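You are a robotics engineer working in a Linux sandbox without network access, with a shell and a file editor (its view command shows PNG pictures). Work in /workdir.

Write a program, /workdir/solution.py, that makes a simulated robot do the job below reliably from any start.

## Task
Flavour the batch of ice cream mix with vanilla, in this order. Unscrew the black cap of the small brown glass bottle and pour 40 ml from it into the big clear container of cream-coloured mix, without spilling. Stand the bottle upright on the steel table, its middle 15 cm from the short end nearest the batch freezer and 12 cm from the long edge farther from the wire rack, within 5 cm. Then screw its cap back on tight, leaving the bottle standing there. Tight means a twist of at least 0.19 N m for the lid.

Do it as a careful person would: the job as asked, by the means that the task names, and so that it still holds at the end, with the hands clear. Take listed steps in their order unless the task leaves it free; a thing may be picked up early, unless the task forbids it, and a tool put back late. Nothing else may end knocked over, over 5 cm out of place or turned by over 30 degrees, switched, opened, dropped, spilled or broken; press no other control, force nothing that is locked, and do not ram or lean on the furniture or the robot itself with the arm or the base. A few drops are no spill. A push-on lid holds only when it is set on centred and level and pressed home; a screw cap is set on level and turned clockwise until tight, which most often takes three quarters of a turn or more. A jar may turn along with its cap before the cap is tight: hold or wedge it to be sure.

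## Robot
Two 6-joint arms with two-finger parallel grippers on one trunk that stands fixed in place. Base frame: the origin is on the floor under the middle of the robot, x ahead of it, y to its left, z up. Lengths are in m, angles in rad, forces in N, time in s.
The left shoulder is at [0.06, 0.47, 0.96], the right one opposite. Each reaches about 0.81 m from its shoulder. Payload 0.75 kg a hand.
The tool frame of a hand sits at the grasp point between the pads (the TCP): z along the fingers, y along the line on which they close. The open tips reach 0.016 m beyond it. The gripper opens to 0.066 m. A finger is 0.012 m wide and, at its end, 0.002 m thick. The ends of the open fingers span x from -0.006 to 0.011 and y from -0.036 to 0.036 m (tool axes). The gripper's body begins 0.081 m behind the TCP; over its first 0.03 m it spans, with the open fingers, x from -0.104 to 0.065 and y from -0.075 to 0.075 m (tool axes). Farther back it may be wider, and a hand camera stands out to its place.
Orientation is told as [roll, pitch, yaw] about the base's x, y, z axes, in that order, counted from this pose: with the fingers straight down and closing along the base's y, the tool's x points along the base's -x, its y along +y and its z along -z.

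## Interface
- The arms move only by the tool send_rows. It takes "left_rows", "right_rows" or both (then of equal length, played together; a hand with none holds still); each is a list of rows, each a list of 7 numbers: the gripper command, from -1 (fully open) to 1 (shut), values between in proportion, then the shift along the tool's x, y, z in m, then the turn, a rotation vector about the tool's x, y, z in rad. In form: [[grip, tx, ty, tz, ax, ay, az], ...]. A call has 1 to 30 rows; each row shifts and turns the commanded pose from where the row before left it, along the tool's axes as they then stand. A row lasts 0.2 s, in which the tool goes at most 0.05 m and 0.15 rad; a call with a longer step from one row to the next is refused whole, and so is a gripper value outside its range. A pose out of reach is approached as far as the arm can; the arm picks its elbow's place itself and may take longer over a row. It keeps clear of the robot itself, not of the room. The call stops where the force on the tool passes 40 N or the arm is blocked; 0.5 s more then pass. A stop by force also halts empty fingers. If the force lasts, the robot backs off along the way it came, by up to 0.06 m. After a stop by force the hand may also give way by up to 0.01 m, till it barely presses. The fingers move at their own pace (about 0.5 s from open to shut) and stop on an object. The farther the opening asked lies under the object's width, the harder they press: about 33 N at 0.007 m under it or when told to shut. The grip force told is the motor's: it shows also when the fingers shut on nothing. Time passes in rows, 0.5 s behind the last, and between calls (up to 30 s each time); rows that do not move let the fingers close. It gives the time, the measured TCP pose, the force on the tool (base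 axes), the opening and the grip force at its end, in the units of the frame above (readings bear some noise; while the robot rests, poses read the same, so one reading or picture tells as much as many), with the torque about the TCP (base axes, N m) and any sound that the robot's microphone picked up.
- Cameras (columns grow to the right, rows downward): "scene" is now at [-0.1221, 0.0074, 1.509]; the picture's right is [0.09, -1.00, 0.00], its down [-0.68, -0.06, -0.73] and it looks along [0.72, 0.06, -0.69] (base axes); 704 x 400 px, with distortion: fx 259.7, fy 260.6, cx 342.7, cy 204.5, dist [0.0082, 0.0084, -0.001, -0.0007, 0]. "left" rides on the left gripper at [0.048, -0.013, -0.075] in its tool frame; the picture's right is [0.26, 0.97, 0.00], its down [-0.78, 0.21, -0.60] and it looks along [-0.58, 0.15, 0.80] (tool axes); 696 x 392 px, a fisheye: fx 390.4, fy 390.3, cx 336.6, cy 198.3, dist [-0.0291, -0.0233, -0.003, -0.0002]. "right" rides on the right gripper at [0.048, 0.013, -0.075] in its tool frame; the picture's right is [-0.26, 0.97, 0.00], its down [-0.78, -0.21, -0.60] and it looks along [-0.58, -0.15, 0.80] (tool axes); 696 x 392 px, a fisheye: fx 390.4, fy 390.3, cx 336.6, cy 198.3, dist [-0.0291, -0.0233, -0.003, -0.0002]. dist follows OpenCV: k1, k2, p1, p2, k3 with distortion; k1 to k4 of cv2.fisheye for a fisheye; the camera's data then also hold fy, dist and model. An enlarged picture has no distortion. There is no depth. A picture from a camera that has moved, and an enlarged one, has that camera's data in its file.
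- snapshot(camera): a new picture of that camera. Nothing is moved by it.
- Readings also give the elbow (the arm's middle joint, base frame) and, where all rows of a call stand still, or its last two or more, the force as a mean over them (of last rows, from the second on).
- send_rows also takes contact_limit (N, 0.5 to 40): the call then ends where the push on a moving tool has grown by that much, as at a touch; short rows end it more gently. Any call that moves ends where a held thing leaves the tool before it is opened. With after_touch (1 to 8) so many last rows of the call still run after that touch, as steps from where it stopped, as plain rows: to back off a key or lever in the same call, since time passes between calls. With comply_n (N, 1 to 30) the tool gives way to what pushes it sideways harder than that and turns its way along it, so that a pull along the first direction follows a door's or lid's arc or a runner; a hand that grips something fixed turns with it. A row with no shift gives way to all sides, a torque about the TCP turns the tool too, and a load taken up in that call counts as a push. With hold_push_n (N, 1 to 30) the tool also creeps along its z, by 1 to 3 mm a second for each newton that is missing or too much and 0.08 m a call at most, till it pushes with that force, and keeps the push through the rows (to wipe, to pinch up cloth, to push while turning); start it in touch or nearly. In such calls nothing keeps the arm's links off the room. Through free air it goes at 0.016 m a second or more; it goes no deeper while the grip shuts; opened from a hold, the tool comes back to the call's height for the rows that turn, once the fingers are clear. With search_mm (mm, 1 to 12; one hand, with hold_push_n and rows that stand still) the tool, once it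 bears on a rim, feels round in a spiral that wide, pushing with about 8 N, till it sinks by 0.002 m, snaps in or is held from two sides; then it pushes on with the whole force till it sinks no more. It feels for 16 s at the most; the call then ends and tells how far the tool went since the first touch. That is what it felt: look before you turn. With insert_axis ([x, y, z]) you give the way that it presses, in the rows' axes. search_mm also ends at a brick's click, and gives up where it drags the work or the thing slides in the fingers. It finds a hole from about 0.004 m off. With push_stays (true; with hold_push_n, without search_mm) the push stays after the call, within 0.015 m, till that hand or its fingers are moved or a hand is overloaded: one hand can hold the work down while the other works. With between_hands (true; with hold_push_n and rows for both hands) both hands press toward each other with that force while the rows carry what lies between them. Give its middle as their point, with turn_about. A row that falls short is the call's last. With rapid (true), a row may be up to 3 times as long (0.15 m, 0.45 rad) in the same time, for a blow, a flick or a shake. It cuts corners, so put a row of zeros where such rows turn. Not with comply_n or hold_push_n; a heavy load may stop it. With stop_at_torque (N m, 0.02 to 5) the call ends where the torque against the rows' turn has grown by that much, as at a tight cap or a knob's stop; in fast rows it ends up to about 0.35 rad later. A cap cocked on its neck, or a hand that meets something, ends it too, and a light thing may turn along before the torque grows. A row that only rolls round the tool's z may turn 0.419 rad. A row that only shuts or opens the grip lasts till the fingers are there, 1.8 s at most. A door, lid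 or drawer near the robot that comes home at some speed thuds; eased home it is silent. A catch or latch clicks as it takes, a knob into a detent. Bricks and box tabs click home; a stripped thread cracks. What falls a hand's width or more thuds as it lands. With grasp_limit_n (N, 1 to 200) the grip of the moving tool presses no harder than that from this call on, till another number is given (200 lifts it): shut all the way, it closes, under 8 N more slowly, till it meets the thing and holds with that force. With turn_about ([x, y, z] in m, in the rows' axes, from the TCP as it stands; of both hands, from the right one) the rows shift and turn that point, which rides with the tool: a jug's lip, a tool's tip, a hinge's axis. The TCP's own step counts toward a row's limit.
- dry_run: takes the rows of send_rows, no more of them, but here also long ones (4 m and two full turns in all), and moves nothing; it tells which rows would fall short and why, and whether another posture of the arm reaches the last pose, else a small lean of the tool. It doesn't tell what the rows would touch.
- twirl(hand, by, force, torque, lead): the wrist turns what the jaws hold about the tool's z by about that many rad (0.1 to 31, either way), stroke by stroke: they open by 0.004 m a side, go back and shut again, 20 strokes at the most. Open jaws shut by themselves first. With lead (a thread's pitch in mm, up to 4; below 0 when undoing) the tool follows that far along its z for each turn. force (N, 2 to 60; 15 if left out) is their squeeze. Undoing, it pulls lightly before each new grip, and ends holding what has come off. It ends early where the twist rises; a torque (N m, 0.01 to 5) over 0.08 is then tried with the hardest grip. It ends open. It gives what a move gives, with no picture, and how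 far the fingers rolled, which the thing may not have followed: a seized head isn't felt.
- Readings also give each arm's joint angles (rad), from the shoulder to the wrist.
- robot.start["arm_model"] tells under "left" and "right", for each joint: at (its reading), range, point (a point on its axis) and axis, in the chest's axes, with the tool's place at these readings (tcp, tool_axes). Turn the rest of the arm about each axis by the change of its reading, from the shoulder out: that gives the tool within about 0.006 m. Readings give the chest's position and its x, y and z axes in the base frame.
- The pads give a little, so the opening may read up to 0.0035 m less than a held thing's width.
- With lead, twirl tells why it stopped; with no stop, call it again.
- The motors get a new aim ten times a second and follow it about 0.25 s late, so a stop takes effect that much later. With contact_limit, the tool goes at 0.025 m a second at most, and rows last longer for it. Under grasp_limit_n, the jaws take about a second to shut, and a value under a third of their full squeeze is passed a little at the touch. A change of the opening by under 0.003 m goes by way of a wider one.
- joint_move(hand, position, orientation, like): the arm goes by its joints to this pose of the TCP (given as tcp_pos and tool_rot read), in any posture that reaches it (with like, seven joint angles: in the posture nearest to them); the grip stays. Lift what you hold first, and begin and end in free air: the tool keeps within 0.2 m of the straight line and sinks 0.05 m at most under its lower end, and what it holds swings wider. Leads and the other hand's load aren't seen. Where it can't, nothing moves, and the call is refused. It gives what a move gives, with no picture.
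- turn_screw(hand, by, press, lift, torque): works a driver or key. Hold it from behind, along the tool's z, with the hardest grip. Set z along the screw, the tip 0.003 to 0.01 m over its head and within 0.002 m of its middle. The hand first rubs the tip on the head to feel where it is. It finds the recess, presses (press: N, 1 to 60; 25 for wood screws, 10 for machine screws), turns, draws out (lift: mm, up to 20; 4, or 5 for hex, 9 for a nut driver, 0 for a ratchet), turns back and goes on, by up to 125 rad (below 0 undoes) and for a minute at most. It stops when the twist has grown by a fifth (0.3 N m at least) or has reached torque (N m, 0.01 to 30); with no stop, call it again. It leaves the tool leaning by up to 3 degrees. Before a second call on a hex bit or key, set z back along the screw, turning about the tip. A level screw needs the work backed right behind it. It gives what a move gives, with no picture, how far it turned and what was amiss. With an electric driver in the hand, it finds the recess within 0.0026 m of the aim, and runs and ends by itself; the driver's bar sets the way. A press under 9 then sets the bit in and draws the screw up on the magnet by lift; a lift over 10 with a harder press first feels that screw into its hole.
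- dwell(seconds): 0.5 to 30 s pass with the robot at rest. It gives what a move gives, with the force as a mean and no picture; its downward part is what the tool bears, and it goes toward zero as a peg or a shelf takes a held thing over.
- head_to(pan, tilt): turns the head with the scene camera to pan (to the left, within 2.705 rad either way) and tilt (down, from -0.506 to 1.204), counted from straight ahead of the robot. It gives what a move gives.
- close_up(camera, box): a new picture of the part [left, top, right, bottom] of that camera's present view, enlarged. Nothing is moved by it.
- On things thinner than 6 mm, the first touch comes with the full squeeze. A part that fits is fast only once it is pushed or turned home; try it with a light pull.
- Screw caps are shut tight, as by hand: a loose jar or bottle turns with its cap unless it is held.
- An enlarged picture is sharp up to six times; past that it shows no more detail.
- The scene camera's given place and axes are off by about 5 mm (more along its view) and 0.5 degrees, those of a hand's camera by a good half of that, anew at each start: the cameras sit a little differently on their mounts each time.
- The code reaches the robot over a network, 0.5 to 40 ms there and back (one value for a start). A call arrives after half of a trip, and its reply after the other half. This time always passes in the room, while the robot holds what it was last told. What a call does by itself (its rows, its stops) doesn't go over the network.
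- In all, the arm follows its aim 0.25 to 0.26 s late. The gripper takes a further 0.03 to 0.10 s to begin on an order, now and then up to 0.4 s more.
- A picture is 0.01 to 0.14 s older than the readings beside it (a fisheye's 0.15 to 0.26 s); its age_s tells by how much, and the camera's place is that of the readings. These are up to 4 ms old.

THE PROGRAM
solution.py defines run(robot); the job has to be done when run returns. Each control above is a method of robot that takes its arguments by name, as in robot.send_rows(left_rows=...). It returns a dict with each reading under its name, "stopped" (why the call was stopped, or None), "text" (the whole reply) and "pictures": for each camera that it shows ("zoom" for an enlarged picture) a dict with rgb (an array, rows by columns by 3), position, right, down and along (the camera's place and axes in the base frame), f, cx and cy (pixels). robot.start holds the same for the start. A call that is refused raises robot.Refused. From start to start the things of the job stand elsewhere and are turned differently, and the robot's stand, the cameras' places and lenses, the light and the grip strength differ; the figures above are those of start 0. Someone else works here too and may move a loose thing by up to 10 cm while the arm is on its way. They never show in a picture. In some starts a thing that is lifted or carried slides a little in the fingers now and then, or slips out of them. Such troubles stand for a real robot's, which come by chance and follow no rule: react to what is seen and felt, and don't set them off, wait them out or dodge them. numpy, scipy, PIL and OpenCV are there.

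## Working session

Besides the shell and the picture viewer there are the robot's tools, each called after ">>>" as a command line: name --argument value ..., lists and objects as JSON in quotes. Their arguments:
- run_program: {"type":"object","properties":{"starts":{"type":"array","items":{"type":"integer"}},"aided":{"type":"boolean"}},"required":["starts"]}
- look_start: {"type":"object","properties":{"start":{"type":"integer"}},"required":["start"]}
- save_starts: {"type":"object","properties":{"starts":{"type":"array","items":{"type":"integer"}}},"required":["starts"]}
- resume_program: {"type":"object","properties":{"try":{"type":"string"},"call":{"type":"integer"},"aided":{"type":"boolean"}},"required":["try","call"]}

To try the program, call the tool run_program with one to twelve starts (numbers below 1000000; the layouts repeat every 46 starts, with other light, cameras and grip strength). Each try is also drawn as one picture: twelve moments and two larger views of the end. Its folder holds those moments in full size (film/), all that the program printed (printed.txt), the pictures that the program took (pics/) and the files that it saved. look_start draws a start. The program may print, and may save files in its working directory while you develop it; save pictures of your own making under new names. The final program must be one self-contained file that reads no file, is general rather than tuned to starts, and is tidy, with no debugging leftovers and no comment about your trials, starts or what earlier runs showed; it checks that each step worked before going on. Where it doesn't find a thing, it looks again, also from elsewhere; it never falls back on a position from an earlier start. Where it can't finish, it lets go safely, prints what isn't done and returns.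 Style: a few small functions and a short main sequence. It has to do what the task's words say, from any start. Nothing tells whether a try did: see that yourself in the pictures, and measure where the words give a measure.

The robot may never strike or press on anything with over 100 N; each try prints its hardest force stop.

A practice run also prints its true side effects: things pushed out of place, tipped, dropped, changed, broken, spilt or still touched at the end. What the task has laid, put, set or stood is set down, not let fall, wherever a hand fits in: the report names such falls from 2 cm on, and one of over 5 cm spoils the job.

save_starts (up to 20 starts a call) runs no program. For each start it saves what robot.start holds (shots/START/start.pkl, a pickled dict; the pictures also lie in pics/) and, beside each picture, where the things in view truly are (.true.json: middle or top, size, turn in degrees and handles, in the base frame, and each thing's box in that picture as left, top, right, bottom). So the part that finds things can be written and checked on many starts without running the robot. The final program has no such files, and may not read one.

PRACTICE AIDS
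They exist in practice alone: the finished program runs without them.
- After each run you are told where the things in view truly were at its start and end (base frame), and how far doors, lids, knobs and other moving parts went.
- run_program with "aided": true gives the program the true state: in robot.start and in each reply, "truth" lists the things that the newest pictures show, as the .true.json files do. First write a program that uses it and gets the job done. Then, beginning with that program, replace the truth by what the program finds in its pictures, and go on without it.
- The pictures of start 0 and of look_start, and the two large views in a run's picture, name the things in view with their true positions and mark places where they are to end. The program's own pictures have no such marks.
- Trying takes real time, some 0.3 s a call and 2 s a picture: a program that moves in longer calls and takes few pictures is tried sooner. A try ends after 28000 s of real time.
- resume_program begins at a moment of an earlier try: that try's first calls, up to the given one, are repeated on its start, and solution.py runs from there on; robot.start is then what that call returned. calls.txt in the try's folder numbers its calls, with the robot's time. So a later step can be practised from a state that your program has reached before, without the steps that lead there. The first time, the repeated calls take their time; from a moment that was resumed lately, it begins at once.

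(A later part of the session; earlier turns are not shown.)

View /workdir/runs/005_start0/pics/001_zoom.png

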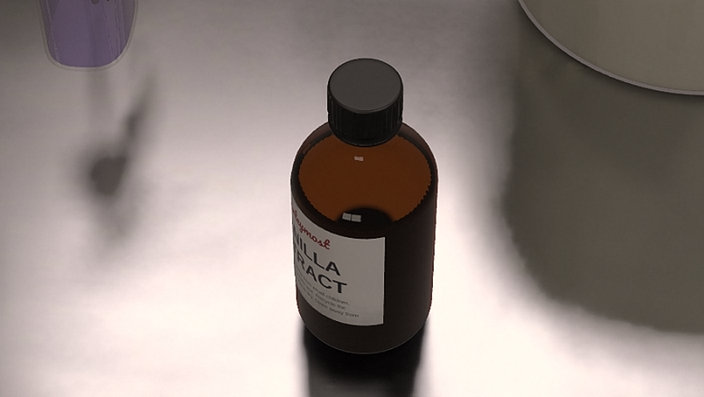

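View /workdir/runs/005_start0/pics/003_zoom.png

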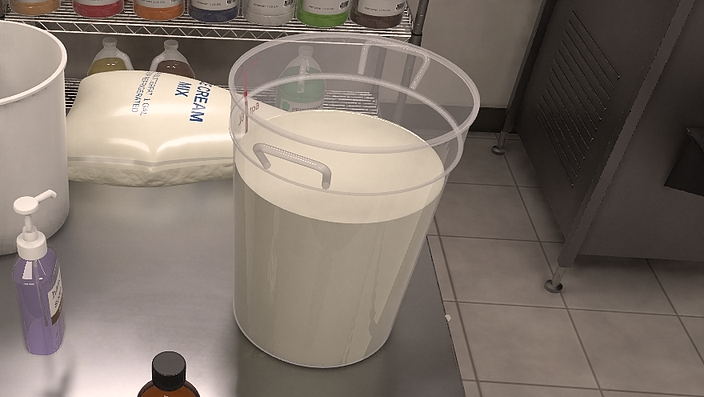

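View /workdir/runs/005_start0/pics/009_zoom.png

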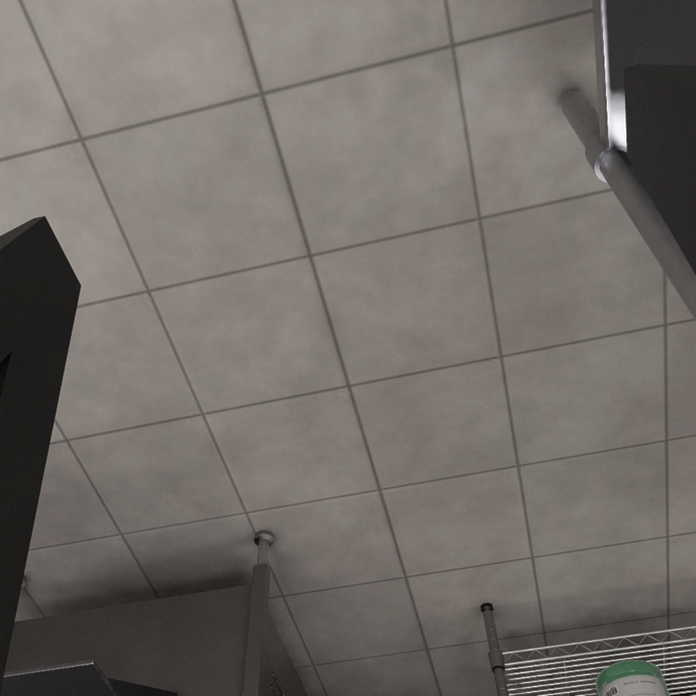

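```bash
cd /workdir; cat > t1.py <<'E'
import json,pickle,numpy as np,cv2
for s in range(34):
    for c in ['left','right','scene']:
        for t in json.load(open(f'shots/{s}/pics/000_{c}.true.json'))['things']:
            if 'table' in t['name']: print(s,c,t)
def bp(s,u,v,z=0.89):
    P=pickle.load(open(f'shots/{s}/start.pkl','rb'))['pictures']['scene']
    K=np.array([[P['f'],0,P['cx']],[0,P['fy'],P['cy']],[0,0,1]])
    x,y=cv2.undistortPoints(np.array([[[u,v]]],float),K,P['dist'])[0,0]
    d=P['along']+x*P['right']+y*P['down']
    return P['position']+d*(z-P['position'][2])/d[2]
for s,c,l,r in [(5,(376,311),(235,170),(485,195)),(13,(322,362),(0,178),(428,185)),(18,(308,277),(0,170),(376,155)),(22,(364,297),(180,140),(490,160)),(33,(415,330),(275,175),(575,218)),(31,(485,293),(175,390),(425,200)),(0,(455,293),(100,257),(436,170))]:
    C,L,R=bp(s,*c),bp(s,*l),bp(s,*r)
    u=(L-C)/np.linalg.norm(L-C); v=(R-C)/np.linalg.norm(R-C)
    g=C+0.15*u+0.12*v
    print(s,C.round(3),np.degrees(np.arctan2(u[1],u[0])).round(1),np.degrees(np.arctan2(v[1],v[0])).round(1),'goal',g.round(3),'L',np.hypot(g[0]-.06,g[1]-.47).round(3),'R',np.hypot(g[0]-.06,g[1]+.47).round(3))
E
python3 t1.py
```

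```text
26 left {'name': 'prep table right end', 'top': [0.61, 0.28, 0.89], 'size': [1.32, 0.72], 'yaw': -90.0}
26 right {'name': 'prep table right end', 'top': [0.61, 0.28, 0.89], 'size': [1.32, 0.72], 'yaw': -90.0}
26 scene {'name': 'prep table right end', 'top': [0.61, 0.28, 0.89], 'size': [1.32, 0.72], 'yaw': -90.0}
5 [ 0.231 -0.074  0.89 ] 42.4 -43.1 goal [ 0.429 -0.054  0.89 ] L 0.641 R 0.556
13 [ 0.225 -0.089  0.89 ] 42.9 -44.8 goal [ 0.42  -0.072  0.89 ] L 0.651 R 0.537
18 [ 0.252 -0.096  0.89 ] 45.0 -45.6 goal [ 0.442 -0.076  0.89 ] L 0.666 R 0.549
22 [ 0.232 -0.077  0.89 ] 42.2 -45.2 goal [ 0.427 -0.061  0.89 ] L 0.646 R 0.55
33 [ 0.243 -0.075  0.89 ] 46.7 -45.1 goal [ 0.43  -0.051  0.89 ] L 0.639 R 0.559
31 [ 0.284 -0.549  0.89 ] 89.4 -11.6 goal [ 0.403 -0.423  0.89 ] L 0.957 R 0.346
0 [ 0.23  -0.249  0.89 ] 88.4 -4.6 goal [ 0.353 -0.109  0.89 ] L 0.649 R 0.465
```

>>> look_start --start 5

```text
t: 0.0
left_tcp_pos: [0.3002, 0.4707, 1.1583]
left_tool_rot: [0.0, 0.007, 0.0]
left_contact_force: [0.0, -0.2, 0.2]
left_wrist_torque: [0.06, -0.05, 0.0]
left_grip_width: 0.0659
left_gripper_force: 0.0
left_joint angles: [-0.002, -0.337, 0.0, 1.585, 0.0, 1.901, -0.003]
left_elbow: [0.017, 0.47, 1.2629]
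right_tcp_pos: [0.3005, -0.4703, 1.1583]
right_tool_rot: [-0.002, 0.005, -0.006]
right_contact_force: [-0.3, 0.0, 1.1]
right_wrist_torque: [0.0, 0.03, -0.04]
right_grip_width: 0.0659
right_gripper_force: 0.0
right_joint angles: [-0.002, -0.335, 0.0, 1.585, -0.002, 1.901, 0.002]
right_elbow: [0.0169, -0.4699, 1.2629]
chest position: [0.0002, 0.0, 0.9599]
chest axes: [[1.0, 0.0, 0.0], [0.0, 1.0, 0.0], [0.0, 0.0, 1.0]]
head pan, tilt: [0.037, 0.66]
pictures: runs/006_start5/pics/000_scene.png, runs/006_start5/pics/000_right.png, runs/006_start5/pics/000_left.png
```

View /workdir/runs/006_start5/pics/000_scene.png

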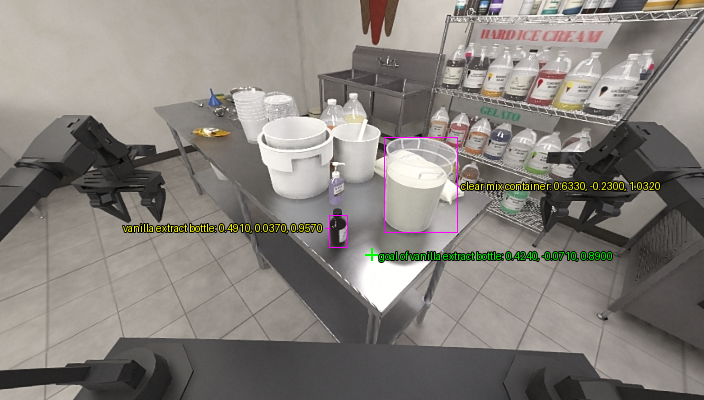

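>>> look_start --start 31

```text
t: 0.0
left_tcp_pos: [0.3004, 0.4701, 1.1577]
left_tool_rot: [0.0, 0.009, -0.002]
left_contact_force: [0.5, -0.2, 1.0]
left_wrist_torque: [0.02, 0.09, 0.06]
left_grip_width: 0.066
left_gripper_force: 0.0
left_joint angles: [-0.002, -0.335, 0.0, 1.585, 0.0, 1.901, -0.003]
left_elbow: [0.0167, 0.4699, 1.2629]
right_tcp_pos: [0.3004, -0.4699, 1.1582]
right_tool_rot: [0.002, 0.005, 0.001]
right_contact_force: [1.0, 0.5, 0.2]
right_wrist_torque: [0.0, 0.02, 0.03]
right_grip_width: 0.066
right_gripper_force: 0.0
right_joint angles: [0.0, -0.337, 0.0, 1.585, 0.002, 1.901, -0.003]
right_elbow: [0.0168, -0.4699, 1.263]
chest position: [-0.0001, 0.0, 0.96]
chest axes: [[1.0, 0.0, 0.0], [0.0, 1.0, 0.0], [0.0, 0.0, 1.0]]
head pan, tilt: [-0.347, 0.59]
pictures: runs/007_start31/pics/000_scene.png, runs/007_start31/pics/000_right.png, runs/007_start31/pics/000_left.png
```

View /workdir/runs/007_start31/pics/000_scene.png

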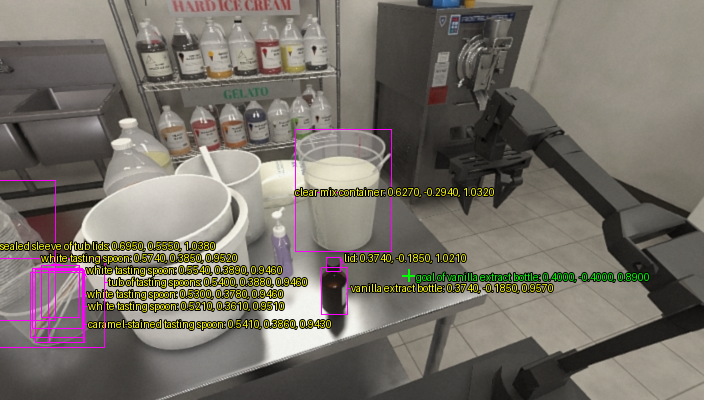

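```bash
cd /workdir; mkdir -p dev; cat > dev/lib.py <<'E'
import numpy as np, cv2
from scipy.spatial.transform import Rotation as Rot
UP=np.array([0,0,1.]); TZ=0.89
R0=np.diag([-1.,1,-1])
SH={'left':np.array([.06,.47,.96]),'right':np.array([.06,-.47,.96])}
def rv(v): return Rot.from_rotvec(v).as_matrix()
def unit(v): v=np.asarray(v,float); return v/np.linalg.norm(v)
def pose(r,h):
    return np.array(r[h+'_tcp_pos']), Rot.from_euler('xyz',r[h+'_tool_rot']).as_matrix()@R0
def radial(h,p):
    d=np.asarray(p)[:2]-SH[h][:2]; return np.arctan2(d[1],d[0])
def toolR(yaw,pitch,roll=0):
    """pitch: below horizontal (pi/2 = straight down)"""
    return rv([0,0,yaw])@rv([0,pitch-np.pi/2,0])@R0@rv([0,0,roll])
def truth(r,name):
    return [t for t in r.get('truth',[]) if t['name']==name]
def f3(v,n=3): return np.round(np.asarray(v,float),n).tolist()
class Arm:
    def __init__(s,robot,h):
        s.robot=robot; s.h=h; s.grip=-1; s.r=robot.start
        s.cp,s.cR=pose(s.r,h)
    def now(s): return pose(s.r,s.h)
    def rows(s,rows,**kw):
        s.r=s.robot.send_rows(**{s.h+'_rows':[[float(x) for x in r] for r in rows]},**kw)
        if s.r['stopped']: print('  STOP',s.h,s.r['stopped'])
        return s.r
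    def path(s,poses,step=0.03,turn=0.12,frm=None,**kw):
        p,R=frm or s.now(); rows=[]
        for p1,R1 in poses:
            w=Rot.from_matrix(R.T@R1).as_rotvec()
            n=max(1,int(np.ceil(max(np.linalg.norm(p1-p)/step,np.linalg.norm(w)/turn))))
            d=(p1-p)/n
            for i in range(n):
                rows.append([s.grip,*(R.T@d),*(w/n)]); R=R@rv(w/n)
            p=p1
        for i in range(0,len(rows),30):
            s.rows(rows[i:i+30],**kw)
            if s.r['stopped']: break
        return s.r
    def go(s,p,R=None,**kw):
        p=np.asarray(p,float)
        if R is None: R=s.now()[1]
        s.path([(p,R)],**kw); s.rep(p,R); return s.r
    def rep(s,p,R):
        q,Q=s.now()
        print(s.h,'t',s.r['t'],'at',f3(q,4),'err mm',f3((q-p)*1000,1),'deg',f3(np.degrees(Rot.from_matrix(Q@R.T).as_rotvec()),1),'q',s.r[s.h+'_joint angles'],'F',s.r[s.h+'_contact_force'],'w',s.r[s.h+'_grip_width'])
    def setgrip(s,g,n=1,**kw):
        s.grip=g; s.rows([[g,0,0,0,0,0,0]]*n,**kw)
        print(s.h,'grip',s.r[s.h+'_grip_width'],s.r[s.h+'_gripper_force'])
def project(P,X):
    d=np.asarray(X,float)-P['position']
    x,y,z=d@P['right'],d@P['down'],d@P['along']
    if P.get('model')=='fisheye':
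        r=np.hypot(x,y); th=np.arctan2(r,z); k=P['dist']
        s=th*(1+k[0]*th**2+k[1]*th**4+k[2]*th**6+k[3]*th**8)/np.maximum(r,1e-9)
        a,b=x*s,y*s
    else:
        a,b=x/z,y/z
        if 'dist' in P:
            k=P['dist']; r2=a*a+b*b; g=1+k[0]*r2+k[1]*r2*r2+k[4]*r2**3
            a,b=a*g+2*k[2]*a*b+k[3]*(r2+2*a*a), b*g+k[2]*(r2+2*b*b)+2*k[3]*a*b
    return np.stack([P['cx']+P['f']*a,P['cy']+P.get('fy',P['f'])*b],-1)
def zoom_on(robot,cam,X,half,P=None):
    P=P or robot.snapshot(camera=cam)['pictures'][cam]
    u,v=project(P,X); h=half*P['f']/np.linalg.norm(X-P['position'])
    return robot.close_up(camera=cam,box=[float(u-h),float(v-h),float(u+h),float(v+h)])
E
cat > solution.py <<'E'
import sys; sys.path.insert(0,'/workdir/dev')
from lib import *
def run(robot):
    b=np.array(truth(robot.start,'vanilla extract bottle')[0]['centre']); b[2]=TZ
    R=Arm(robot,'right'); L=Arm(robot,'left')
    yaw=radial('right',b); pit=np.radians(15)
    G=toolR(yaw,pit); g=b+UP*0.07
    R.go(g-G[:,2]*0.14+UP*0.08,G)
    robot.snapshot(camera='right')
    R.go(g-G[:,2]*0.12,G)
    R.go(g-G[:,2]*0.12,G)
    R.go(g-G[:,2]*0.12,G)
    robot.snapshot(camera='right')
    R.go(g-G[:,2]*0.06,G)
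    R.go(g-G[:,2]*0.06,G)
    robot.snapshot(camera='right')
    robot.close_up(camera='right',box=[0,0,696,392])
    yl=radial('left',b); D=toolR(yl,np.pi/2)
    L.go([0.25,0.45,1.22])
    L.go([0.25,0.2,1.2],D)
    L.go(b+UP*0.2,D)
    L.go(b+UP*0.2,D)
    robot.snapshot(camera='left')
    robot.snapshot(camera='scene')
    zoom_on(robot,'scene',b+UP*.1,0.15)
E
```

```text
(no output)
```

>>> run_program --starts '[0]' --aided true

```text
start 0: the program ran to its end; ended at 14 s after 18 calls; force stops 0; side effects: none; picture: runs/008_start0/film.png
truly, at the start (base frame, m): vanilla extract bottle middle [0.321, 0.051, 0.957], turned -145.0 degrees; clear mix container middle [0.545, -0.095, 1.032], turned 95.0 degrees; big white pail middle [0.45, 0.421, 1.007], turned -20.0 degrees; tall white ice cream tub middle [0.45, 0.421, 1.027], turned -90.0 degrees; white tasting spoon middle [0.471, 0.661, 0.951], turned -50.0 degrees; soap pump middle [0.479, 0.2, 1.066], slid to -0.0 (shut 0.0, open 0.013); white tasting spoon middle [0.48, 0.678, 0.946], turned -58.0 degrees; caramel-stained tasting spoon middle [0.491, 0.686, 0.943], turned -66.0 degrees; tub of tasting spoons middle [0.49, 0.688, 0.946], turned -90.0 degrees; lilac hand soap middle [0.475, 0.203, 0.965], turned 2.0 degrees; lid middle [0.321, 0.051, 1.021], turned -145.0 degrees; lid middle [0.745, 0.528, 1.183], turned -80.0 degrees
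truly, at the end (base frame, m): vanilla extract bottle middle [0.321, 0.051, 0.957], turned -145.0 degrees; clear mix container middle [0.545, -0.095, 1.032], turned 95.0 degrees; lid middle [0.321, 0.051, 1.021], turned -145.0 degrees; soap pump middle [0.479, 0.2, 1.066], slid to -0.0 (shut 0.0, open 0.013); lilac hand soap middle [0.475, 0.203, 0.965], turned 2.0 degrees; big white pail middle [0.45, 0.421, 1.007], turned -20.0 degrees; tall white ice cream tub middle [0.45, 0.421, 1.027], turned -90.0 degrees
truly, parts that move: soap pump slides from 0 (shut) to 13 (open) mm: -0 at the start, -0 to -0 on the way, -0 at the end
right t 3.7 at [0.2662, -0.1095, 1.0865] err mm [5.8, -39.6, 10.3] deg [-4.1, 6.0, -5.0] q [1.063, -0.368, 0.0, 2.286, -0.691, 0.037, 0.761] F [-2.0, 0.6, 5.3] w 0.0659
right t 4.5 at [0.2659, -0.1083, 1.084] err mm [-3.2, -55.7, 92.9] deg [-4.3, 6.0, -4.9] q [1.066, -0.363, 0.0, 2.286, -0.782, 0.037, 0.85] F [-4.5, -1.3, 2.6] w 0.0659
right t 5.3 at [0.2652, -0.1062, 1.0831] err mm [-3.9, -53.6, 92.0] deg [-4.4, 5.8, -4.6] q [1.068, -0.356, 0.0, 2.286, -0.925, 0.03, 0.99] F [-3.7, 0.4, 3.8] w 0.0659
right t 6.0 at [0.2651, -0.1058, 1.0823] err mm [-4.0, -53.2, 91.2] deg [-4.4, 5.7, -4.5] q [1.068, -0.354, 0.0, 2.288, -0.963, 0.028, 1.025] F [-4.2, -0.7, 1.8] w 0.0659
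right t 6.8 at [0.2653, -0.1053, 1.0801] err mm [-29.7, -104.5, 104.6] deg [-4.6, 6.0, -4.6] q [1.07, -0.349, 0.0, 2.288, -1.028, 0.028, 1.093] F [-2.8, -2.2, 1.6] w 0.0659
right t 7.5 at [0.2651, -0.1041, 1.0774] err mm [-29.9, -103.3, 101.9] deg [-4.9, 5.9, -4.6] q [1.072, -0.342, 0.0, 2.288, -1.131, 0.028, 1.194] F [-2.7, -6.5, -0.2] w 0.0659
left t 8.8 at [0.2532, 0.4492, 1.2154] err mm [3.2, -0.8, -4.6] deg [0.2, 1.1, -0.0] q [0.112, -0.391, 0.0, 1.421, -0.003, 2.129, 0.113] F [0.8, 1.3, -9.2] w 0.0659
left t 11.2 at [0.2462, 0.2013, 1.2035] err mm [-3.8, 1.3, 3.5] deg [0.5, -1.3, 0.7] q [0.979, 0.01, 0.0, 1.059, -0.028, 2.066, -0.037] F [-7.5, 11.8, -15.9] w 0.0659
left t 13.1 at [0.3213, 0.049, 1.091] err mm [0.3, -2.0, 1.0] deg [0.1, -0.2, -0.4] q [1.016, 0.604, 0.0, 0.564, -0.003, 1.974, -0.007] F [-13.3, 22.5, -15.2] w 0.0659
left t 13.9 at [0.3209, 0.0478, 1.0875] err mm [-0.1, -3.2, -2.5] deg [0.2, 0.2, -0.5] q [1.016, 0.607, 0.0, 0.569, 0.002, 1.97, -0.007] F [7.7, -12.5, 10.3] w 0.0659
```

View /workdir/runs/008_start0/film.png

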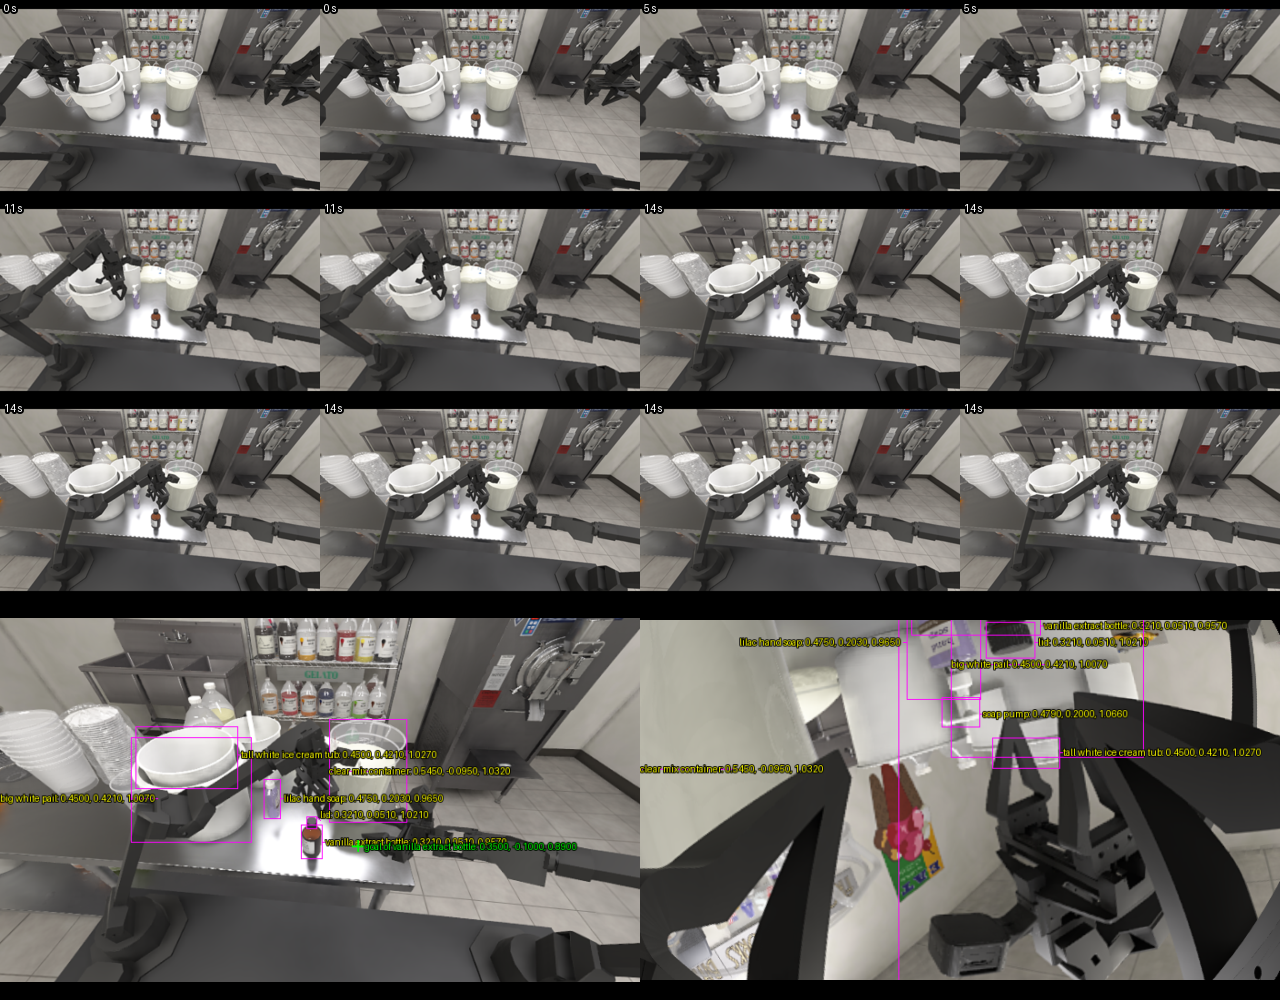

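```bash
cd /workdir; cat >> dev/lib.py <<'E'
L1,L2,L3,A0=0.3059,0.300,0.1997,0.1974
def ik(h,p,R,near=None):
    w=p-L3*R[:,2]-SH[h]; yaw=np.arctan2(w[1],w[0]); r=np.hypot(w[0],w[1]); d=np.linalg.norm(w)
    if d>L1+L2: return None
    e=np.arctan2(r,w[2]); a=np.arccos((L1*L1+d*d-L2*L2)/(2*L1*d)); b=np.arccos((L2*L2+d*d-L1*L1)/(2*L2*d))
    q2=e-a-A0; q4=e+b-q2
    F=rv([0,0,yaw])@rv([0,q2+q4,0])
    M=F.T@R
    sg=1 if h=='right' else -1
    out=[]
    for s in (1,-1):
        q6=s*np.arccos(np.clip(M[2,2],-1,1))
        q5=np.arctan2(s*M[1,2],s*M[0,2]) if abs(q6)>1e-3 else 0.
        N=(rv([0,0,q5])@rv([0,q6,0])).T@M
        q7=np.arctan2(N[1,0],N[0,0])
        out.append([sg*yaw,q2,0,q4,sg*q5,q6,sg*q7])
    return min(out,key=lambda q:abs(q[4]))
def jgo(s,p,R,rep=True):
    p=np.asarray(p,float); q=ik(s.h,p,R)
    s.r=s.robot.joint_move(hand=s.h,position=p.tolist(),orientation=Rot.from_matrix(R@R0).as_euler('xyz').tolist(),like=[float(x) for x in q])
    if s.r['stopped']: print('  STOP',s.r['stopped'])
    if rep: print('J',f3(q),end=' '); s.rep(p,R)
Arm.jgo=jgo
def rad(h,d,yaw,z): return SH[h]*[1,1,0]+[d*np.cos(yaw),d*np.sin(yaw),z]
E
cat > solution.py <<'E'
import sys; sys.path.insert(0,'/workdir/dev')
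from lib import *
import warnings; warnings.simplefilter('ignore')
def run(robot):
    R=Arm(robot,'right'); h='right'
    for hh in ('left','right'): print(f3(ik(hh,*pose(robot.start,hh))),robot.start[hh+'_joint angles'])
    yaw=-0.1; G=toolR(yaw,np.radians(10))
    R.jgo(rad(h,.55,yaw,1.0),G); print(R.r['text'][:200])
    R.jgo(rad(h,.55,yaw,1.0),G)
    R.jgo(rad(h,.552,yaw,1.0),G)
    R.jgo(rad(h,.555,yaw,1.0),G)
    R.jgo(rad(h,.56,yaw,1.0),G)
    R.jgo(rad(h,.55,yaw,1.25),G)
    R.jgo(rad(h,.55,yaw,1.0),G)
    print('rows')
    for z in (1.05,1.1,1.15,1.2,1.25): R.go(rad(h,.55,yaw,z),G)
    R.go(rad(h,.55,yaw,1.0),G)
    R.go(rad(h,.55,yaw,1.25),G)
    R.jgo(rad(h,.55,yaw,1.25),G)
    for a in (0.5,1.0,1.02,1.04,1.05,1.06,1.07): R.jgo(rad(h,.55,yaw,1.25),toolR(yaw,np.radians(10),a))
    print('roll rows')
    for i in range(6):
        R.rows([[-1,0,0,0,0,0,0.01]]); R.rep(rad(h,.55,yaw,1.25),toolR(yaw,np.radians(10),1.07+.01*(i+1)))
    print('small steps')
    R.jgo(rad(h,.55,yaw,1.0),G)
    for i in range(8):
        R.rows([[-1,0,0.001,0,0,0,0]]); R.rep(rad(h,.55,yaw,1.0)+G[:,1]*.001*(i+1),G)
    for i in range(8):
        R.rows([[-1,-0.001,0,0,0,0,0]]); R.rep(rad(h,.55,yaw,1.0)+G[:,1]*.008-G[:,0]*.001*(i+1),G)
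E
```

```text
(no output)
```

>>> run_program --starts '[0]' --aided true

```text
start 0: the program ran to its end; ended at 44 s after 45 calls; force stops 0; side effects: none; picture: runs/009_start0/film.png
truly, at the start (base frame, m): vanilla extract bottle middle [0.321, 0.051, 0.957], turned -145.0 degrees; clear mix container middle [0.545, -0.095, 1.032], turned 95.0 degrees; big white pail middle [0.45, 0.421, 1.007], turned -20.0 degrees; tall white ice cream tub middle [0.45, 0.421, 1.027], turned -90.0 degrees; white tasting spoon middle [0.471, 0.661, 0.951], turned -50.0 degrees; soap pump middle [0.479, 0.2, 1.066], slid to -0.0 (shut 0.0, open 0.013); white tasting spoon middle [0.48, 0.678, 0.946], turned -58.0 degrees; caramel-stained tasting spoon middle [0.491, 0.686, 0.943], turned -66.0 degrees; tub of tasting spoons middle [0.49, 0.688, 0.946], turned -90.0 degrees; lilac hand soap middle [0.475, 0.203, 0.965], turned 2.0 degrees; lid middle [0.321, 0.051, 1.021], turned -145.0 degrees; lid middle [0.745, 0.528, 1.183], turned -80.0 degrees
truly, at the end (base frame, m): vanilla extract bottle middle [0.321, 0.051, 0.957], turned -145.0 degrees; clear mix container middle [0.545, -0.095, 1.032], turned 95.0 degrees; big white pail middle [0.45, 0.421, 1.007], turned -20.0 degrees; tall white ice cream tub middle [0.45, 0.421, 1.027], turned -90.0 degrees; white tasting spoon middle [0.471, 0.661, 0.951], turned -50.0 degrees; soap pump middle [0.479, 0.2, 1.066], slid to -0.0 (shut 0.0, open 0.013); white tasting spoon middle [0.48, 0.678, 0.946], turned -58.0 degrees; caramel-stained tasting spoon middle [0.491, 0.686, 0.943], turned -66.0 degrees; tub of tasting spoons middle [0.49, 0.688, 0.946], turned -90.0 degrees; lilac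 hand soap middle [0.475, 0.203, 0.965], turned 2.0 degrees; lid middle [0.321, 0.051, 1.021], turned -145.0 degrees; lid middle [0.745, 0.528, 1.183], turned -80.0 degrees
truly, parts that move: soap pump slides from 0 (shut) to 13 (open) mm: -0 at the start, -0 to -0 on the way, -0 at the end
 -1.2, -3.8] deg [0.4, 0.7, -0.1] q [-0.096, 0.25, 0.0, 2.061, 0.01, -0.552, -0.002] F [-0.5, -1.4, 6.7] w 0.0659
right t 34.6 at [0.6072, -0.5233, 0.996] err mm [-0.4, -1.4, -4.0] deg [0.4, 0.8, -0.2] q [-0.094, 0.251, 0.0, 2.061, 0.016, -0.552, -0.005] F [-1.4, -1.7, 6.2] w 0.0659
right t 35.3 at [0.6071, -0.5222, 0.9958] err mm [-0.6, -1.3, -4.2] deg [0.4, 0.8, -0.2] q [-0.091, 0.251, 0.0, 2.061, 0.019, -0.553, -0.009] F [-1.0, -1.6, 6.8] w 0.0659
right t 36.1 at [0.6072, -0.5212, 0.9955] err mm [-0.6, -1.3, -4.5] deg [0.4, 0.8, -0.2] q [-0.089, 0.251, 0.0, 2.061, 0.024, -0.553, -0.014] F [-0.3, -0.8, 6.1] w 0.0659
right t 36.8 at [0.6071, -0.5201, 0.9955] err mm [-0.8, -1.2, -4.5] deg [0.4, 0.8, -0.2] q [-0.086, 0.251, 0.0, 2.061, 0.03, -0.553, -0.017] F [-0.3, -1.7, 6.8] w 0.0659
right t 37.6 at [0.6071, -0.5192, 0.9952] err mm [-0.9, -1.3, -4.8] deg [0.4, 0.8, -0.1] q [-0.082, 0.251, 0.0, 2.063, 0.035, -0.553, -0.023] F [-1.0, -1.7, 5.0] w 0.0659
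right t 38.3 at [0.6074, -0.5183, 0.9951] err mm [-0.7, -1.4, -4.9] deg [0.4, 0.8, -0.3] q [-0.08, 0.251, 0.0, 2.063, 0.04, -0.553, -0.026] F [-1.0, -1.2, 5.5] w 0.0659
right t 39.1 at [0.6073, -0.5182, 0.9949] err mm [-0.9, -1.2, -6.1] deg [0.4, 0.8, -0.2] q [-0.08, 0.251, 0.0, 2.063, 0.04, -0.553, -0.026] F [-2.5, -0.5, 3.7] w 0.0659
right t 39.8 at [0.6073, -0.5182, 0.9948] err mm [-1.1, -1.2, -7.2] deg [0.4, 0.9, -0.2] q [-0.08, 0.251, 0.0, 2.063, 0.04, -0.553, -0.026] F [-2.7, -0.2, 1.6] w 0.0659
right t 40.6 at [0.6071, -0.5185, 0.9944] err mm [-1.5, -1.5, -8.6] deg [0.4, 1.0, -0.2] q [-0.08, 0.251, 0.0, 2.063, 0.042, -0.552, -0.028] F [-7.8, -0.4, 0.3] w 0.0659
right t 41.3 at [0.607, -0.5182, 0.9939] err mm [-1.7, -1.2, -10.0] deg [0.4, 1.1, -0.1] q [-0.08, 0.251, 0.0, 2.063, 0.042, -0.548, -0.028] F [-7.4, -0.1, -1.4] w 0.0659
right t 42.0 at [0.6069, -0.5182, 0.9931] err mm [-2.0, -1.2, -11.8] deg [0.4, 1.4, -0.2] q [-0.08, 0.251, 0.0, 2.061, 0.044, -0.543, -0.028] F [-6.0, -0.4, -1.8] w 0.0659
right t 42.8 at [0.607, -0.5182, 0.993] err mm [-2.1, -1.1, -12.9] deg [0.4, 1.5, -0.2] q [-0.08, 0.251, 0.0, 2.061, 0.044, -0.541, -0.028] F [-6.0, -0.3, -3.0] w 0.0659
right t 43.5 at [0.607, -0.5181, 0.9927] err mm [-2.3, -1.0, -14.2] deg [0.4, 1.6, -0.2] q [-0.08, 0.251, 0.0, 2.061, 0.044, -0.539, -0.028] F [-5.8, -0.4, -3.1] w 0.0659
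right t 44.3 at [0.6073, -0.5181, 0.9926] err mm [-2.1, -1.0, -15.3] deg [0.5, 1.7, -0.1] q [-0.079, 0.251, 0.0, 2.058, 0.045, -0.532, -0.03] F [-7.5, -0.3, -4.6] w 0.0659
```

```bash
cd /workdir; cat $(ls -d runs/*/ | tail -1)printed.txt | sed 's/right //; s/ w 0.06.*//' | cut -c1-230
```

```text
[-0.002, -0.338, 0.0, 1.576, -0.002, 1.899, 0.002] [-0.002, -0.335, 0.0, 1.574, -0.002, 1.901, 0.002]
[0.001, -0.337, 0.0, 1.583, 0.0, 1.899, 0.004] [0.0, -0.337, 0.0, 1.583, 0.0, 1.899, 0.002]
J [-0.1, 0.246, 0.0, 2.062, -0.0, -0.563, 0.0] t 3.5 at [0.6077, -0.5232, 0.9975] err mm [0.4, 1.7, -2.5] deg [0.2, 0.8, 0.2] q [-0.098, 0.25, 0.0, 2.058, -0.002, -0.546, 0.002] F [2.8, -0.7, 7.6]
t: 3.5
left_tcp_pos: [0.3015, 0.471, 1.161]
left_tool_rot: [0.002, -0.002, 0.005]
left_contact_force: [-0.1, -0.2, -1.4]
left_wrist_torque: [-0.05, -0.31, -0.01]
left_grip_width: 0.0659
left_gripper_f
J [-0.1, 0.246, 0.0, 2.062, -0.0, -0.563, 0.0] t 4.2 at [0.6076, -0.5233, 0.9972] err mm [0.3, 1.6, -2.8] deg [0.2, 0.7, 0.1] q [-0.098, 0.25, 0.0, 2.058, -0.002, -0.548, 0.002] F [2.0, 1.0, 6.4]
J [-0.1, 0.251, 0.0, 2.054, -0.0, -0.56, 0.0] t 5.0 at [0.6077, -0.5232, 0.9952] err mm [-1.5, 1.9, -4.8] deg [0.2, 1.0, 0.2] q [-0.098, 0.253, 0.0, 2.058, -0.002, -0.548, 0.002] F [-4.2, 0.5, 5.5]
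J [-0.1, 0.259, 0.0, 2.042, 0.0, -0.555, -0.0] t 5.8 at [0.6089, -0.5239, 0.9925] err mm [-3.3, 1.5, -7.5] deg [0.3, 1.2, 0.1] q [-0.098, 0.26, 0.0, 2.054, 0.0, -0.548, 0.002] F [-13.1, 1.8, 1.9]
J [-0.1, 0.271, 0.0, 2.021, 0.0, -0.547, -0.0] t 6.5 at [0.6141, -0.5248, 0.9931] err mm [-3.1, 1.1, -6.9] deg [0.3, 1.0, 0.2] q [-0.098, 0.274, 0.0, 2.032, 0.0, -0.541, 0.002] F [-13.2, 0.2, 1.3]
J [-0.1, -0.019, 0.0, 1.511, 0.0, 0.253, -0.0] t 8.2 at [0.6176, -0.5253, 1.2216] err mm [10.3, -0.4, -28.4] deg [0.4, 3.0, 0.0] q [-0.099, 0.021, 0.0, 1.522, -0.002, 0.255, 0.005] F [2.2, 1.2, -7.8]
J [-0.1, 0.246, 0.0, 2.062, -0.0, -0.563, 0.0] t 9.8 at [0.6074, -0.5244, 0.997] err mm [0.1, 0.5, -3.0] deg [0.1, 0.8, 0.1] q [-0.099, 0.25, 0.0, 2.058, 0.002, -0.546, -0.002] F [1.2, 0.1, 6.7]
rows
t 10.8 at [0.6072, -0.5246, 1.0254] err mm [-0.1, 0.3, -24.6] deg [0.1, 2.4, 0.2] q [-0.101, 0.18, 0.0, 2.021, -0.012, -0.412, 0.007] F [1.2, 1.7, -10.8]
t 11.9 at [0.6063, -0.5262, 1.0995] err mm [-1.0, -1.3, -0.5] deg [-0.0, -0.3, -0.2] q [-0.101, 0.063, 0.0, 1.927, 0.005, -0.25, -0.005] F [1.8, -0.1, -9.5]
t 12.9 at [0.606, -0.5264, 1.1505] err mm [-1.3, -1.5, 0.5] deg [0.1, -0.3, -0.4] q [-0.101, 0.007, 0.0, 1.817, 0.056, -0.082, -0.054] F [2.1, -0.8, -9.2]
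t 13.8 at [0.6073, -0.5248, 1.199] err mm [0.0, 0.1, -1.0] deg [0.2, 0.2, 0.1] q [-0.101, -0.016, 0.0, 1.676, 0.033, 0.089, -0.031] F [2.3, -0.3, -8.3]
t 14.8 at [0.6074, -0.5248, 1.2512] err mm [0.1, 0.1, 1.2] deg [0.1, 0.0, 0.1] q [-0.101, -0.017, 0.0, 1.504, 0.009, 0.26, -0.009] F [1.6, 0.1, -8.2]
t 17.1 at [0.6084, -0.5252, 1.0253] err mm [1.1, -0.3, 25.3] deg [-0.3, -2.1, -0.0] q [-0.099, 0.208, 0.0, 2.044, 0.002, -0.541, -0.005] F [2.5, 0.0, 6.6]
t 19.3 at [0.6144, -0.5252, 1.2244] err mm [7.1, -0.3, -25.6] deg [0.0, 1.9, -0.1] q [-0.098, 0.007, 0.0, 1.543, -0.024, 0.23, 0.021] F [2.9, -0.5, -7.7]
J [-0.1, -0.019, 0.0, 1.511, 0.0, 0.253, -0.0] t 20.1 at [0.6139, -0.5246, 1.2287] err mm [6.6, 0.3, -21.3] deg [0.5, 2.2, -0.1] q [-0.098, 0.007, 0.0, 1.525, -0.014, 0.253, 0.019] F [-3.3, 2.3, -8.1]
J [-0.1, -0.019, 0.0, 1.511, 0.0, 0.253, 0.5] t 21.2 at [0.614, -0.5252, 1.2291] err mm [6.7, -0.3, -20.9] deg [-0.4, 2.3, 0.1] q [-0.099, 0.007, 0.0, 1.524, 0.002, 0.255, 0.487] F [0.8, -0.6, -3.9]
J [-0.1, -0.019, 0.0, 1.511, 0.0, 0.253, 1.0] t 22.3 at [0.6138, -0.5259, 1.2297] err mm [6.5, -1.0, -20.3] deg [0.2, 2.2, -0.1] q [-0.099, 0.007, 0.0, 1.522, -0.01, 0.255, 1.009] F [-4.0, -0.2, -6.9]
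J [-0.1, -0.019, 0.0, 1.511, 0.0, 0.253, 1.02] t 23.0 at [0.6138, -0.5255, 1.23] err mm [6.5, -0.6, -20.0] deg [-0.1, 2.1, 0.1] q [-0.099, 0.007, 0.0, 1.522, -0.003, 0.255, 1.016] F [-1.2, -0.5, -3.1]
J [-0.1, -0.019, 0.0, 1.511, 0.0, 0.253, 1.04] t 23.8 at [0.6138, -0.524, 1.2304] err mm [6.5, 0.9, -19.6] deg [0.3, 2.1, 0.3] q [-0.099, 0.007, 0.0, 1.522, 0.026, 0.255, 1.014] F [0.4, 0.6, -2.5]
J [-0.1, -0.019, 0.0, 1.511, 0.0, 0.253, 1.05] t 24.6 at [0.6137, -0.5259, 1.2307] err mm [6.4, -1.0, -19.3] deg [0.1, 2.2, -0.1] q [-0.099, 0.007, 0.0, 1.52, -0.003, 0.257, 1.051] F [-4.7, 0.1, -7.8]
J [-0.1, -0.019, 0.0, 1.511, 0.0, 0.253, 1.06] t 25.3 at [0.6136, -0.5256, 1.2309] err mm [6.3, -0.7, -19.1] deg [-0.1, 2.3, 0.1] q [-0.099, 0.007, 0.0, 1.52, 0.003, 0.26, 1.051] F [-5.0, 1.0, -8.6]
J [-0.1, -0.019, 0.0, 1.511, 0.0, 0.253, 1.07] t 26.1 at [0.6136, -0.5244, 1.2311] err mm [6.3, 0.5, -18.9] deg [0.1, 2.2, 0.2] q [-0.099, 0.005, 0.0, 1.518, 0.017, 0.26, 1.051] F [-4.4, 1.6, -9.1]
roll rows
t 26.9 at [0.6136, -0.5264, 1.2318] err mm [6.3, -1.5, -18.2] deg [0.0, 2.1, -0.3] q [-0.099, 0.005, 0.0, 1.518, -0.014, 0.257, 1.091] F [3.6, -0.6, 0.7]
t 27.7 at [0.6136, -0.5265, 1.2321] err mm [6.3, -1.6, -17.9] deg [-0.1, 2.0, -0.3] q [-0.099, 0.005, 0.0, 1.518, -0.017, 0.257, 1.103] F [3.0, -1.4, -0.6]
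t 28.4 at [0.6135, -0.5265, 1.2323] err mm [6.2, -1.6, -17.7] deg [-0.0, 2.0, -0.2] q [-0.099, 0.005, 0.0, 1.518, -0.017, 0.257, 1.114] F [3.1, -2.0, -1.5]
t 29.2 at [0.6133, -0.526, 1.2324] err mm [6.0, -1.1, -17.6] deg [-0.1, 1.9, -0.2] q [-0.099, 0.005, 0.0, 1.518, -0.017, 0.257, 1.122] F [3.5, -1.3, -0.7]
t 29.9 at [0.6133, -0.5257, 1.2325] err mm [6.0, -0.8, -17.5] deg [0.0, 1.9, -0.2] q [-0.099, 0.005, 0.0, 1.518, -0.012, 0.257, 1.129] F [0.7, 0.3, -2.9]
t 30.7 at [0.6132, -0.5256, 1.2327] err mm [5.9, -0.7, -17.3] deg [-0.1, 2.0, -0.2] q [-0.099, 0.005, 0.0, 1.518, -0.01, 0.257, 1.134] F [3.1, -1.0, -1.5]
small steps
J [-0.1, 0.246, 0.0, 2.062, -0.0, -0.563, 0.0] t 32.3 at [0.6075, -0.5247, 0.9975] err mm [0.2, 0.2, -2.5] deg [0.4, 0.7, -0.1] q [-0.099, 0.248, 0.0, 2.059, -0.002, -0.55, 0.005] F [1.3, -0.8, 7.0]
t 33.1 at [0.6072, -0.525, 0.9971] err mm [-0.2, -1.1, -2.9] deg [0.4, 0.7, -0.1] q [-0.099, 0.25, 0.0, 2.061, 0.005, -0.552, 0.002] F [2.1, -1.2, 7.6]
t 33.8 at [0.6071, -0.5241, 0.9962] err mm [-0.4, -1.2, -3.8] deg [0.4, 0.7, -0.1] q [-0.096, 0.25, 0.0, 2.061, 0.01, -0.552, -0.002] F [-0.5, -1.4, 6.7]
t 34.6 at [0.6072, -0.5233, 0.996] err mm [-0.4, -1.4, -4.0] deg [0.4, 0.8, -0.2] q [-0.094, 0.251, 0.0, 2.061, 0.016, -0.552, -0.005] F [-1.4, -1.7, 6.2]
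t 35.3 at [0.6071, -0.5222, 0.9958] err mm [-0.6, -1.3, -4.2] deg [0.4, 0.8, -0.2] q [-0.091, 0.251, 0.0, 2.061, 0.019, -0.553, -0.009] F [-1.0, -1.6, 6.8]
t 36.1 at [0.6072, -0.5212, 0.9955] err mm [-0.6, -1.3, -4.5] deg [0.4, 0.8, -0.2] q [-0.089, 0.251, 0.0, 2.061, 0.024, -0.553, -0.014] F [-0.3, -0.8, 6.1]
t 36.8 at [0.6071, -0.5201, 0.9955] err mm [-0.8, -1.2, -4.5] deg [0.4, 0.8, -0.2] q [-0.086, 0.251, 0.0, 2.061, 0.03, -0.553, -0.017] F [-0.3, -1.7, 6.8]
t 37.6 at [0.6071, -0.5192, 0.9952] err mm [-0.9, -1.3, -4.8] deg [0.4, 0.8, -0.1] q [-0.082, 0.251, 0.0, 2.063, 0.035, -0.553, -0.023] F [-1.0, -1.7, 5.0]
t 38.3 at [0.6074, -0.5183, 0.9951] err mm [-0.7, -1.4, -4.9] deg [0.4, 0.8, -0.3] q [-0.08, 0.251, 0.0, 2.063, 0.04, -0.553, -0.026] F [-1.0, -1.2, 5.5]
t 39.1 at [0.6073, -0.5182, 0.9949] err mm [-0.9, -1.2, -6.1] deg [0.4, 0.8, -0.2] q [-0.08, 0.251, 0.0, 2.063, 0.04, -0.553, -0.026] F [-2.5, -0.5, 3.7]
t 39.8 at [0.6073, -0.5182, 0.9948] err mm [-1.1, -1.2, -7.2] deg [0.4, 0.9, -0.2] q [-0.08, 0.251, 0.0, 2.063, 0.04, -0.553, -0.026] F [-2.7, -0.2, 1.6]
t 40.6 at [0.6071, -0.5185, 0.9944] err mm [-1.5, -1.5, -8.6] deg [0.4, 1.0, -0.2] q [-0.08, 0.251, 0.0, 2.063, 0.042, -0.552, -0.028] F [-7.8, -0.4, 0.3]
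t 41.3 at [0.607, -0.5182, 0.9939] err mm [-1.7, -1.2, -10.0] deg [0.4, 1.1, -0.1] q [-0.08, 0.251, 0.0, 2.063, 0.042, -0.548, -0.028] F [-7.4, -0.1, -1.4]
t 42.0 at [0.6069, -0.5182, 0.9931] err mm [-2.0, -1.2, -11.8] deg [0.4, 1.4, -0.2] q [-0.08, 0.251, 0.0, 2.061, 0.044, -0.543, -0.028] F [-6.0, -0.4, -1.8]
t 42.8 at [0.607, -0.5182, 0.993] err mm [-2.1, -1.1, -12.9] deg [0.4, 1.5, -0.2] q [-0.08, 0.251, 0.0, 2.061, 0.044, -0.541, -0.028] F [-6.0, -0.3, -3.0]
t 43.5 at [0.607, -0.5181, 0.9927] err mm [-2.3, -1.0, -14.2] deg [0.4, 1.6, -0.2] q [-0.08, 0.251, 0.0, 2.061, 0.044, -0.539, -0.028] F [-5.8, -0.4, -3.1]
t 44.3 at [0.6073, -0.5181, 0.9926] err mm [-2.1, -1.0, -15.3] deg [0.5, 1.7, -0.1] q [-0.079, 0.251, 0.0, 2.058, 0.045, -0.532, -0.03] F [-7.5, -0.3, -4.6]
```

```bash
cd /workdir; cat >> dev/lib.py <<'E'
import warnings; warnings.simplefilter('ignore')
BAND=np.array([0.0015,0.014,0,0.006,0.006,0.006,0.010])
def fk(h,q):
    sg=1 if h=='right' else -1
    Z=rv([0,0,sg*q[0]]); F=Z@rv([0,q[1]+q[3],0])
    R=F@rv([0,0,sg*q[4]])@rv([0,q[5],0])@rv([0,0,sg*q[6]])
    return SH[h]+L1*(Z@rv([0,q[1]+A0,0]))[:,2]+L2*F[:,2]+L3*R[:,2],R
def diff(a,b): return np.r_[b[0]-a[0],Rot.from_matrix(b[1]@a[1].T).as_rotvec()]
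def jac(h,q):
    a=fk(h,q); return np.array([diff(a,fk(h,q+1e-5*e))/1e-5 for e in np.eye(7)]).T
def joints(s): return np.array(s.r[s.h+'_joint angles'])
Arm.joints=joints
W=np.array([1,1,1,.15,.15,.15])
def dq_for(h,q,e):
    J=jac(h,q)*W[:,None]
    return np.linalg.solve(J.T@J+0.012**2*np.eye(7),J.T@(e*W))
def jgo(s,p,R,rep=True):
    p=np.asarray(p,float); q=ik(s.h,p,R); q0=s.joints()
    s.r=s.robot.joint_move(hand=s.h,position=p.tolist(),orientation=Rot.from_matrix(R@R0).as_euler('xyz').tolist(),like=[float(x) for x in q])
    s.slack=np.sign(s.joints()-q0)*BAND
    if s.r['stopped']: print('  STOP',s.r['stopped'])
    if rep: print('J',end=' '); s.rep(p,R)
Arm.jgo=jgo
Arm.slack=np.zeros(7)
def step(s,p,R,v=0.02,**kw):
    q=s.joints(); a=s.now(); e=diff(a,(p,R)); dq=dq_for(s.h,q,e)
    move=np.abs(dq)>np.array([.0008,.0012,1,.002,.005,.004,.005])
    extra=np.where(move,np.sign(dq)*BAND-s.slack,0)
    x=jac(s.h,q)@extra
    s.path([(p+x[:3],rv(x[3:])@R)],step=v,**kw)
    got=s.joints()-q
    s.slack=np.clip(s.slack+extra+(dq-got)*(np.abs(dq)<0.03)+(np.abs(dq)>=0.03)*np.sign(dq),-BAND,BAND)
def to(s,p,R,tol=0.0012,atol=0.012,n=8,v=0.02,rep=True,**kw):
    p=np.asarray(p,float); log=[]
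    for i in range(n):
        e=diff(s.now(),(p,R)); log.append(round(np.linalg.norm(e[:3])*1000,1))
        if np.linalg.norm(e[:3])<tol and np.linalg.norm(e[3:])<atol: break
        step(s,p,R,v,**kw)
        if s.r['stopped']: break
    if rep: print(log,end=' '); s.rep(p,R)
Arm.to=to
E
cat > solution.py <<'E'
import sys; sys.path.insert(0,'/workdir/dev')
from lib import *
def run(robot):
    b=np.array(truth(robot.start,'vanilla extract bottle')[0]['centre']); b[2]=TZ
    R=Arm(robot,'right'); L=Arm(robot,'left')
    yaw=radial('right',b); pit=np.radians(12)
    G=toolR(yaw,pit); g=b+UP*0.07; u=np.array([np.cos(yaw),np.sin(yaw),0])
    R.jgo(g-u*0.12+UP*0.08,G)
    R.to(g-u*0.12,G)
    robot.snapshot(camera='right')
    R.to(g-u*0.06,G)
    robot.snapshot(camera='right')
    robot.close_up(camera='right',box=[0,0,696,392])
    zoom_on(robot,'scene',b+UP*.07,0.08)
    yl=radial('left',b); D=toolR(yl,np.pi/2)
    L.go([0.25,0.45,1.22])
    L.jgo([0.25,0.2,1.2],D)
    L.jgo(b+UP*0.2,D)
    L.to(b+UP*0.2,D)
    robot.snapshot(camera='left')
    L.to(b+UP*0.17,D)
    robot.snapshot(camera='left')
    robot.snapshot(camera='right')
    zoom_on(robot,'scene',b+UP*.1,0.12)
E
cat > dev/mont.py <<'E'
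import sys,glob
from PIL import Image,ImageDraw
# usage: mont.py out cols width files...
out,cols,w=sys.argv[1],int(sys.argv[2]),int(sys.argv[3]); fs=sys.argv[4:]
ims=[]
for f in fs:
    im=Image.open(f).convert('RGB'); im=im.resize((w,round(im.height*w/im.width)),Image.LANCZOS)
    ImageDraw.Draw(im).text((3,3),'/'.join(f.split('/')[-3::2]),fill=(255,255,0)); ims.append(im)
rows=[ims[i:i+cols] for i in range(0,len(ims),cols)]
H=sum(max(i.height for i in r) for r in rows); W=Image.new('RGB',(w*cols,H)); y=0
for r in rows:
    for k,i in enumerate(r): W.paste(i,(k*w,y))
    y+=max(i.height for i in r)
W.save(out)
E
cat > last <<'E'
#!/bin/bash
ls -d /workdir/runs/*/ | tail -${1:-1} | head -1
E
chmod +x last
```

```text
(no output)
```

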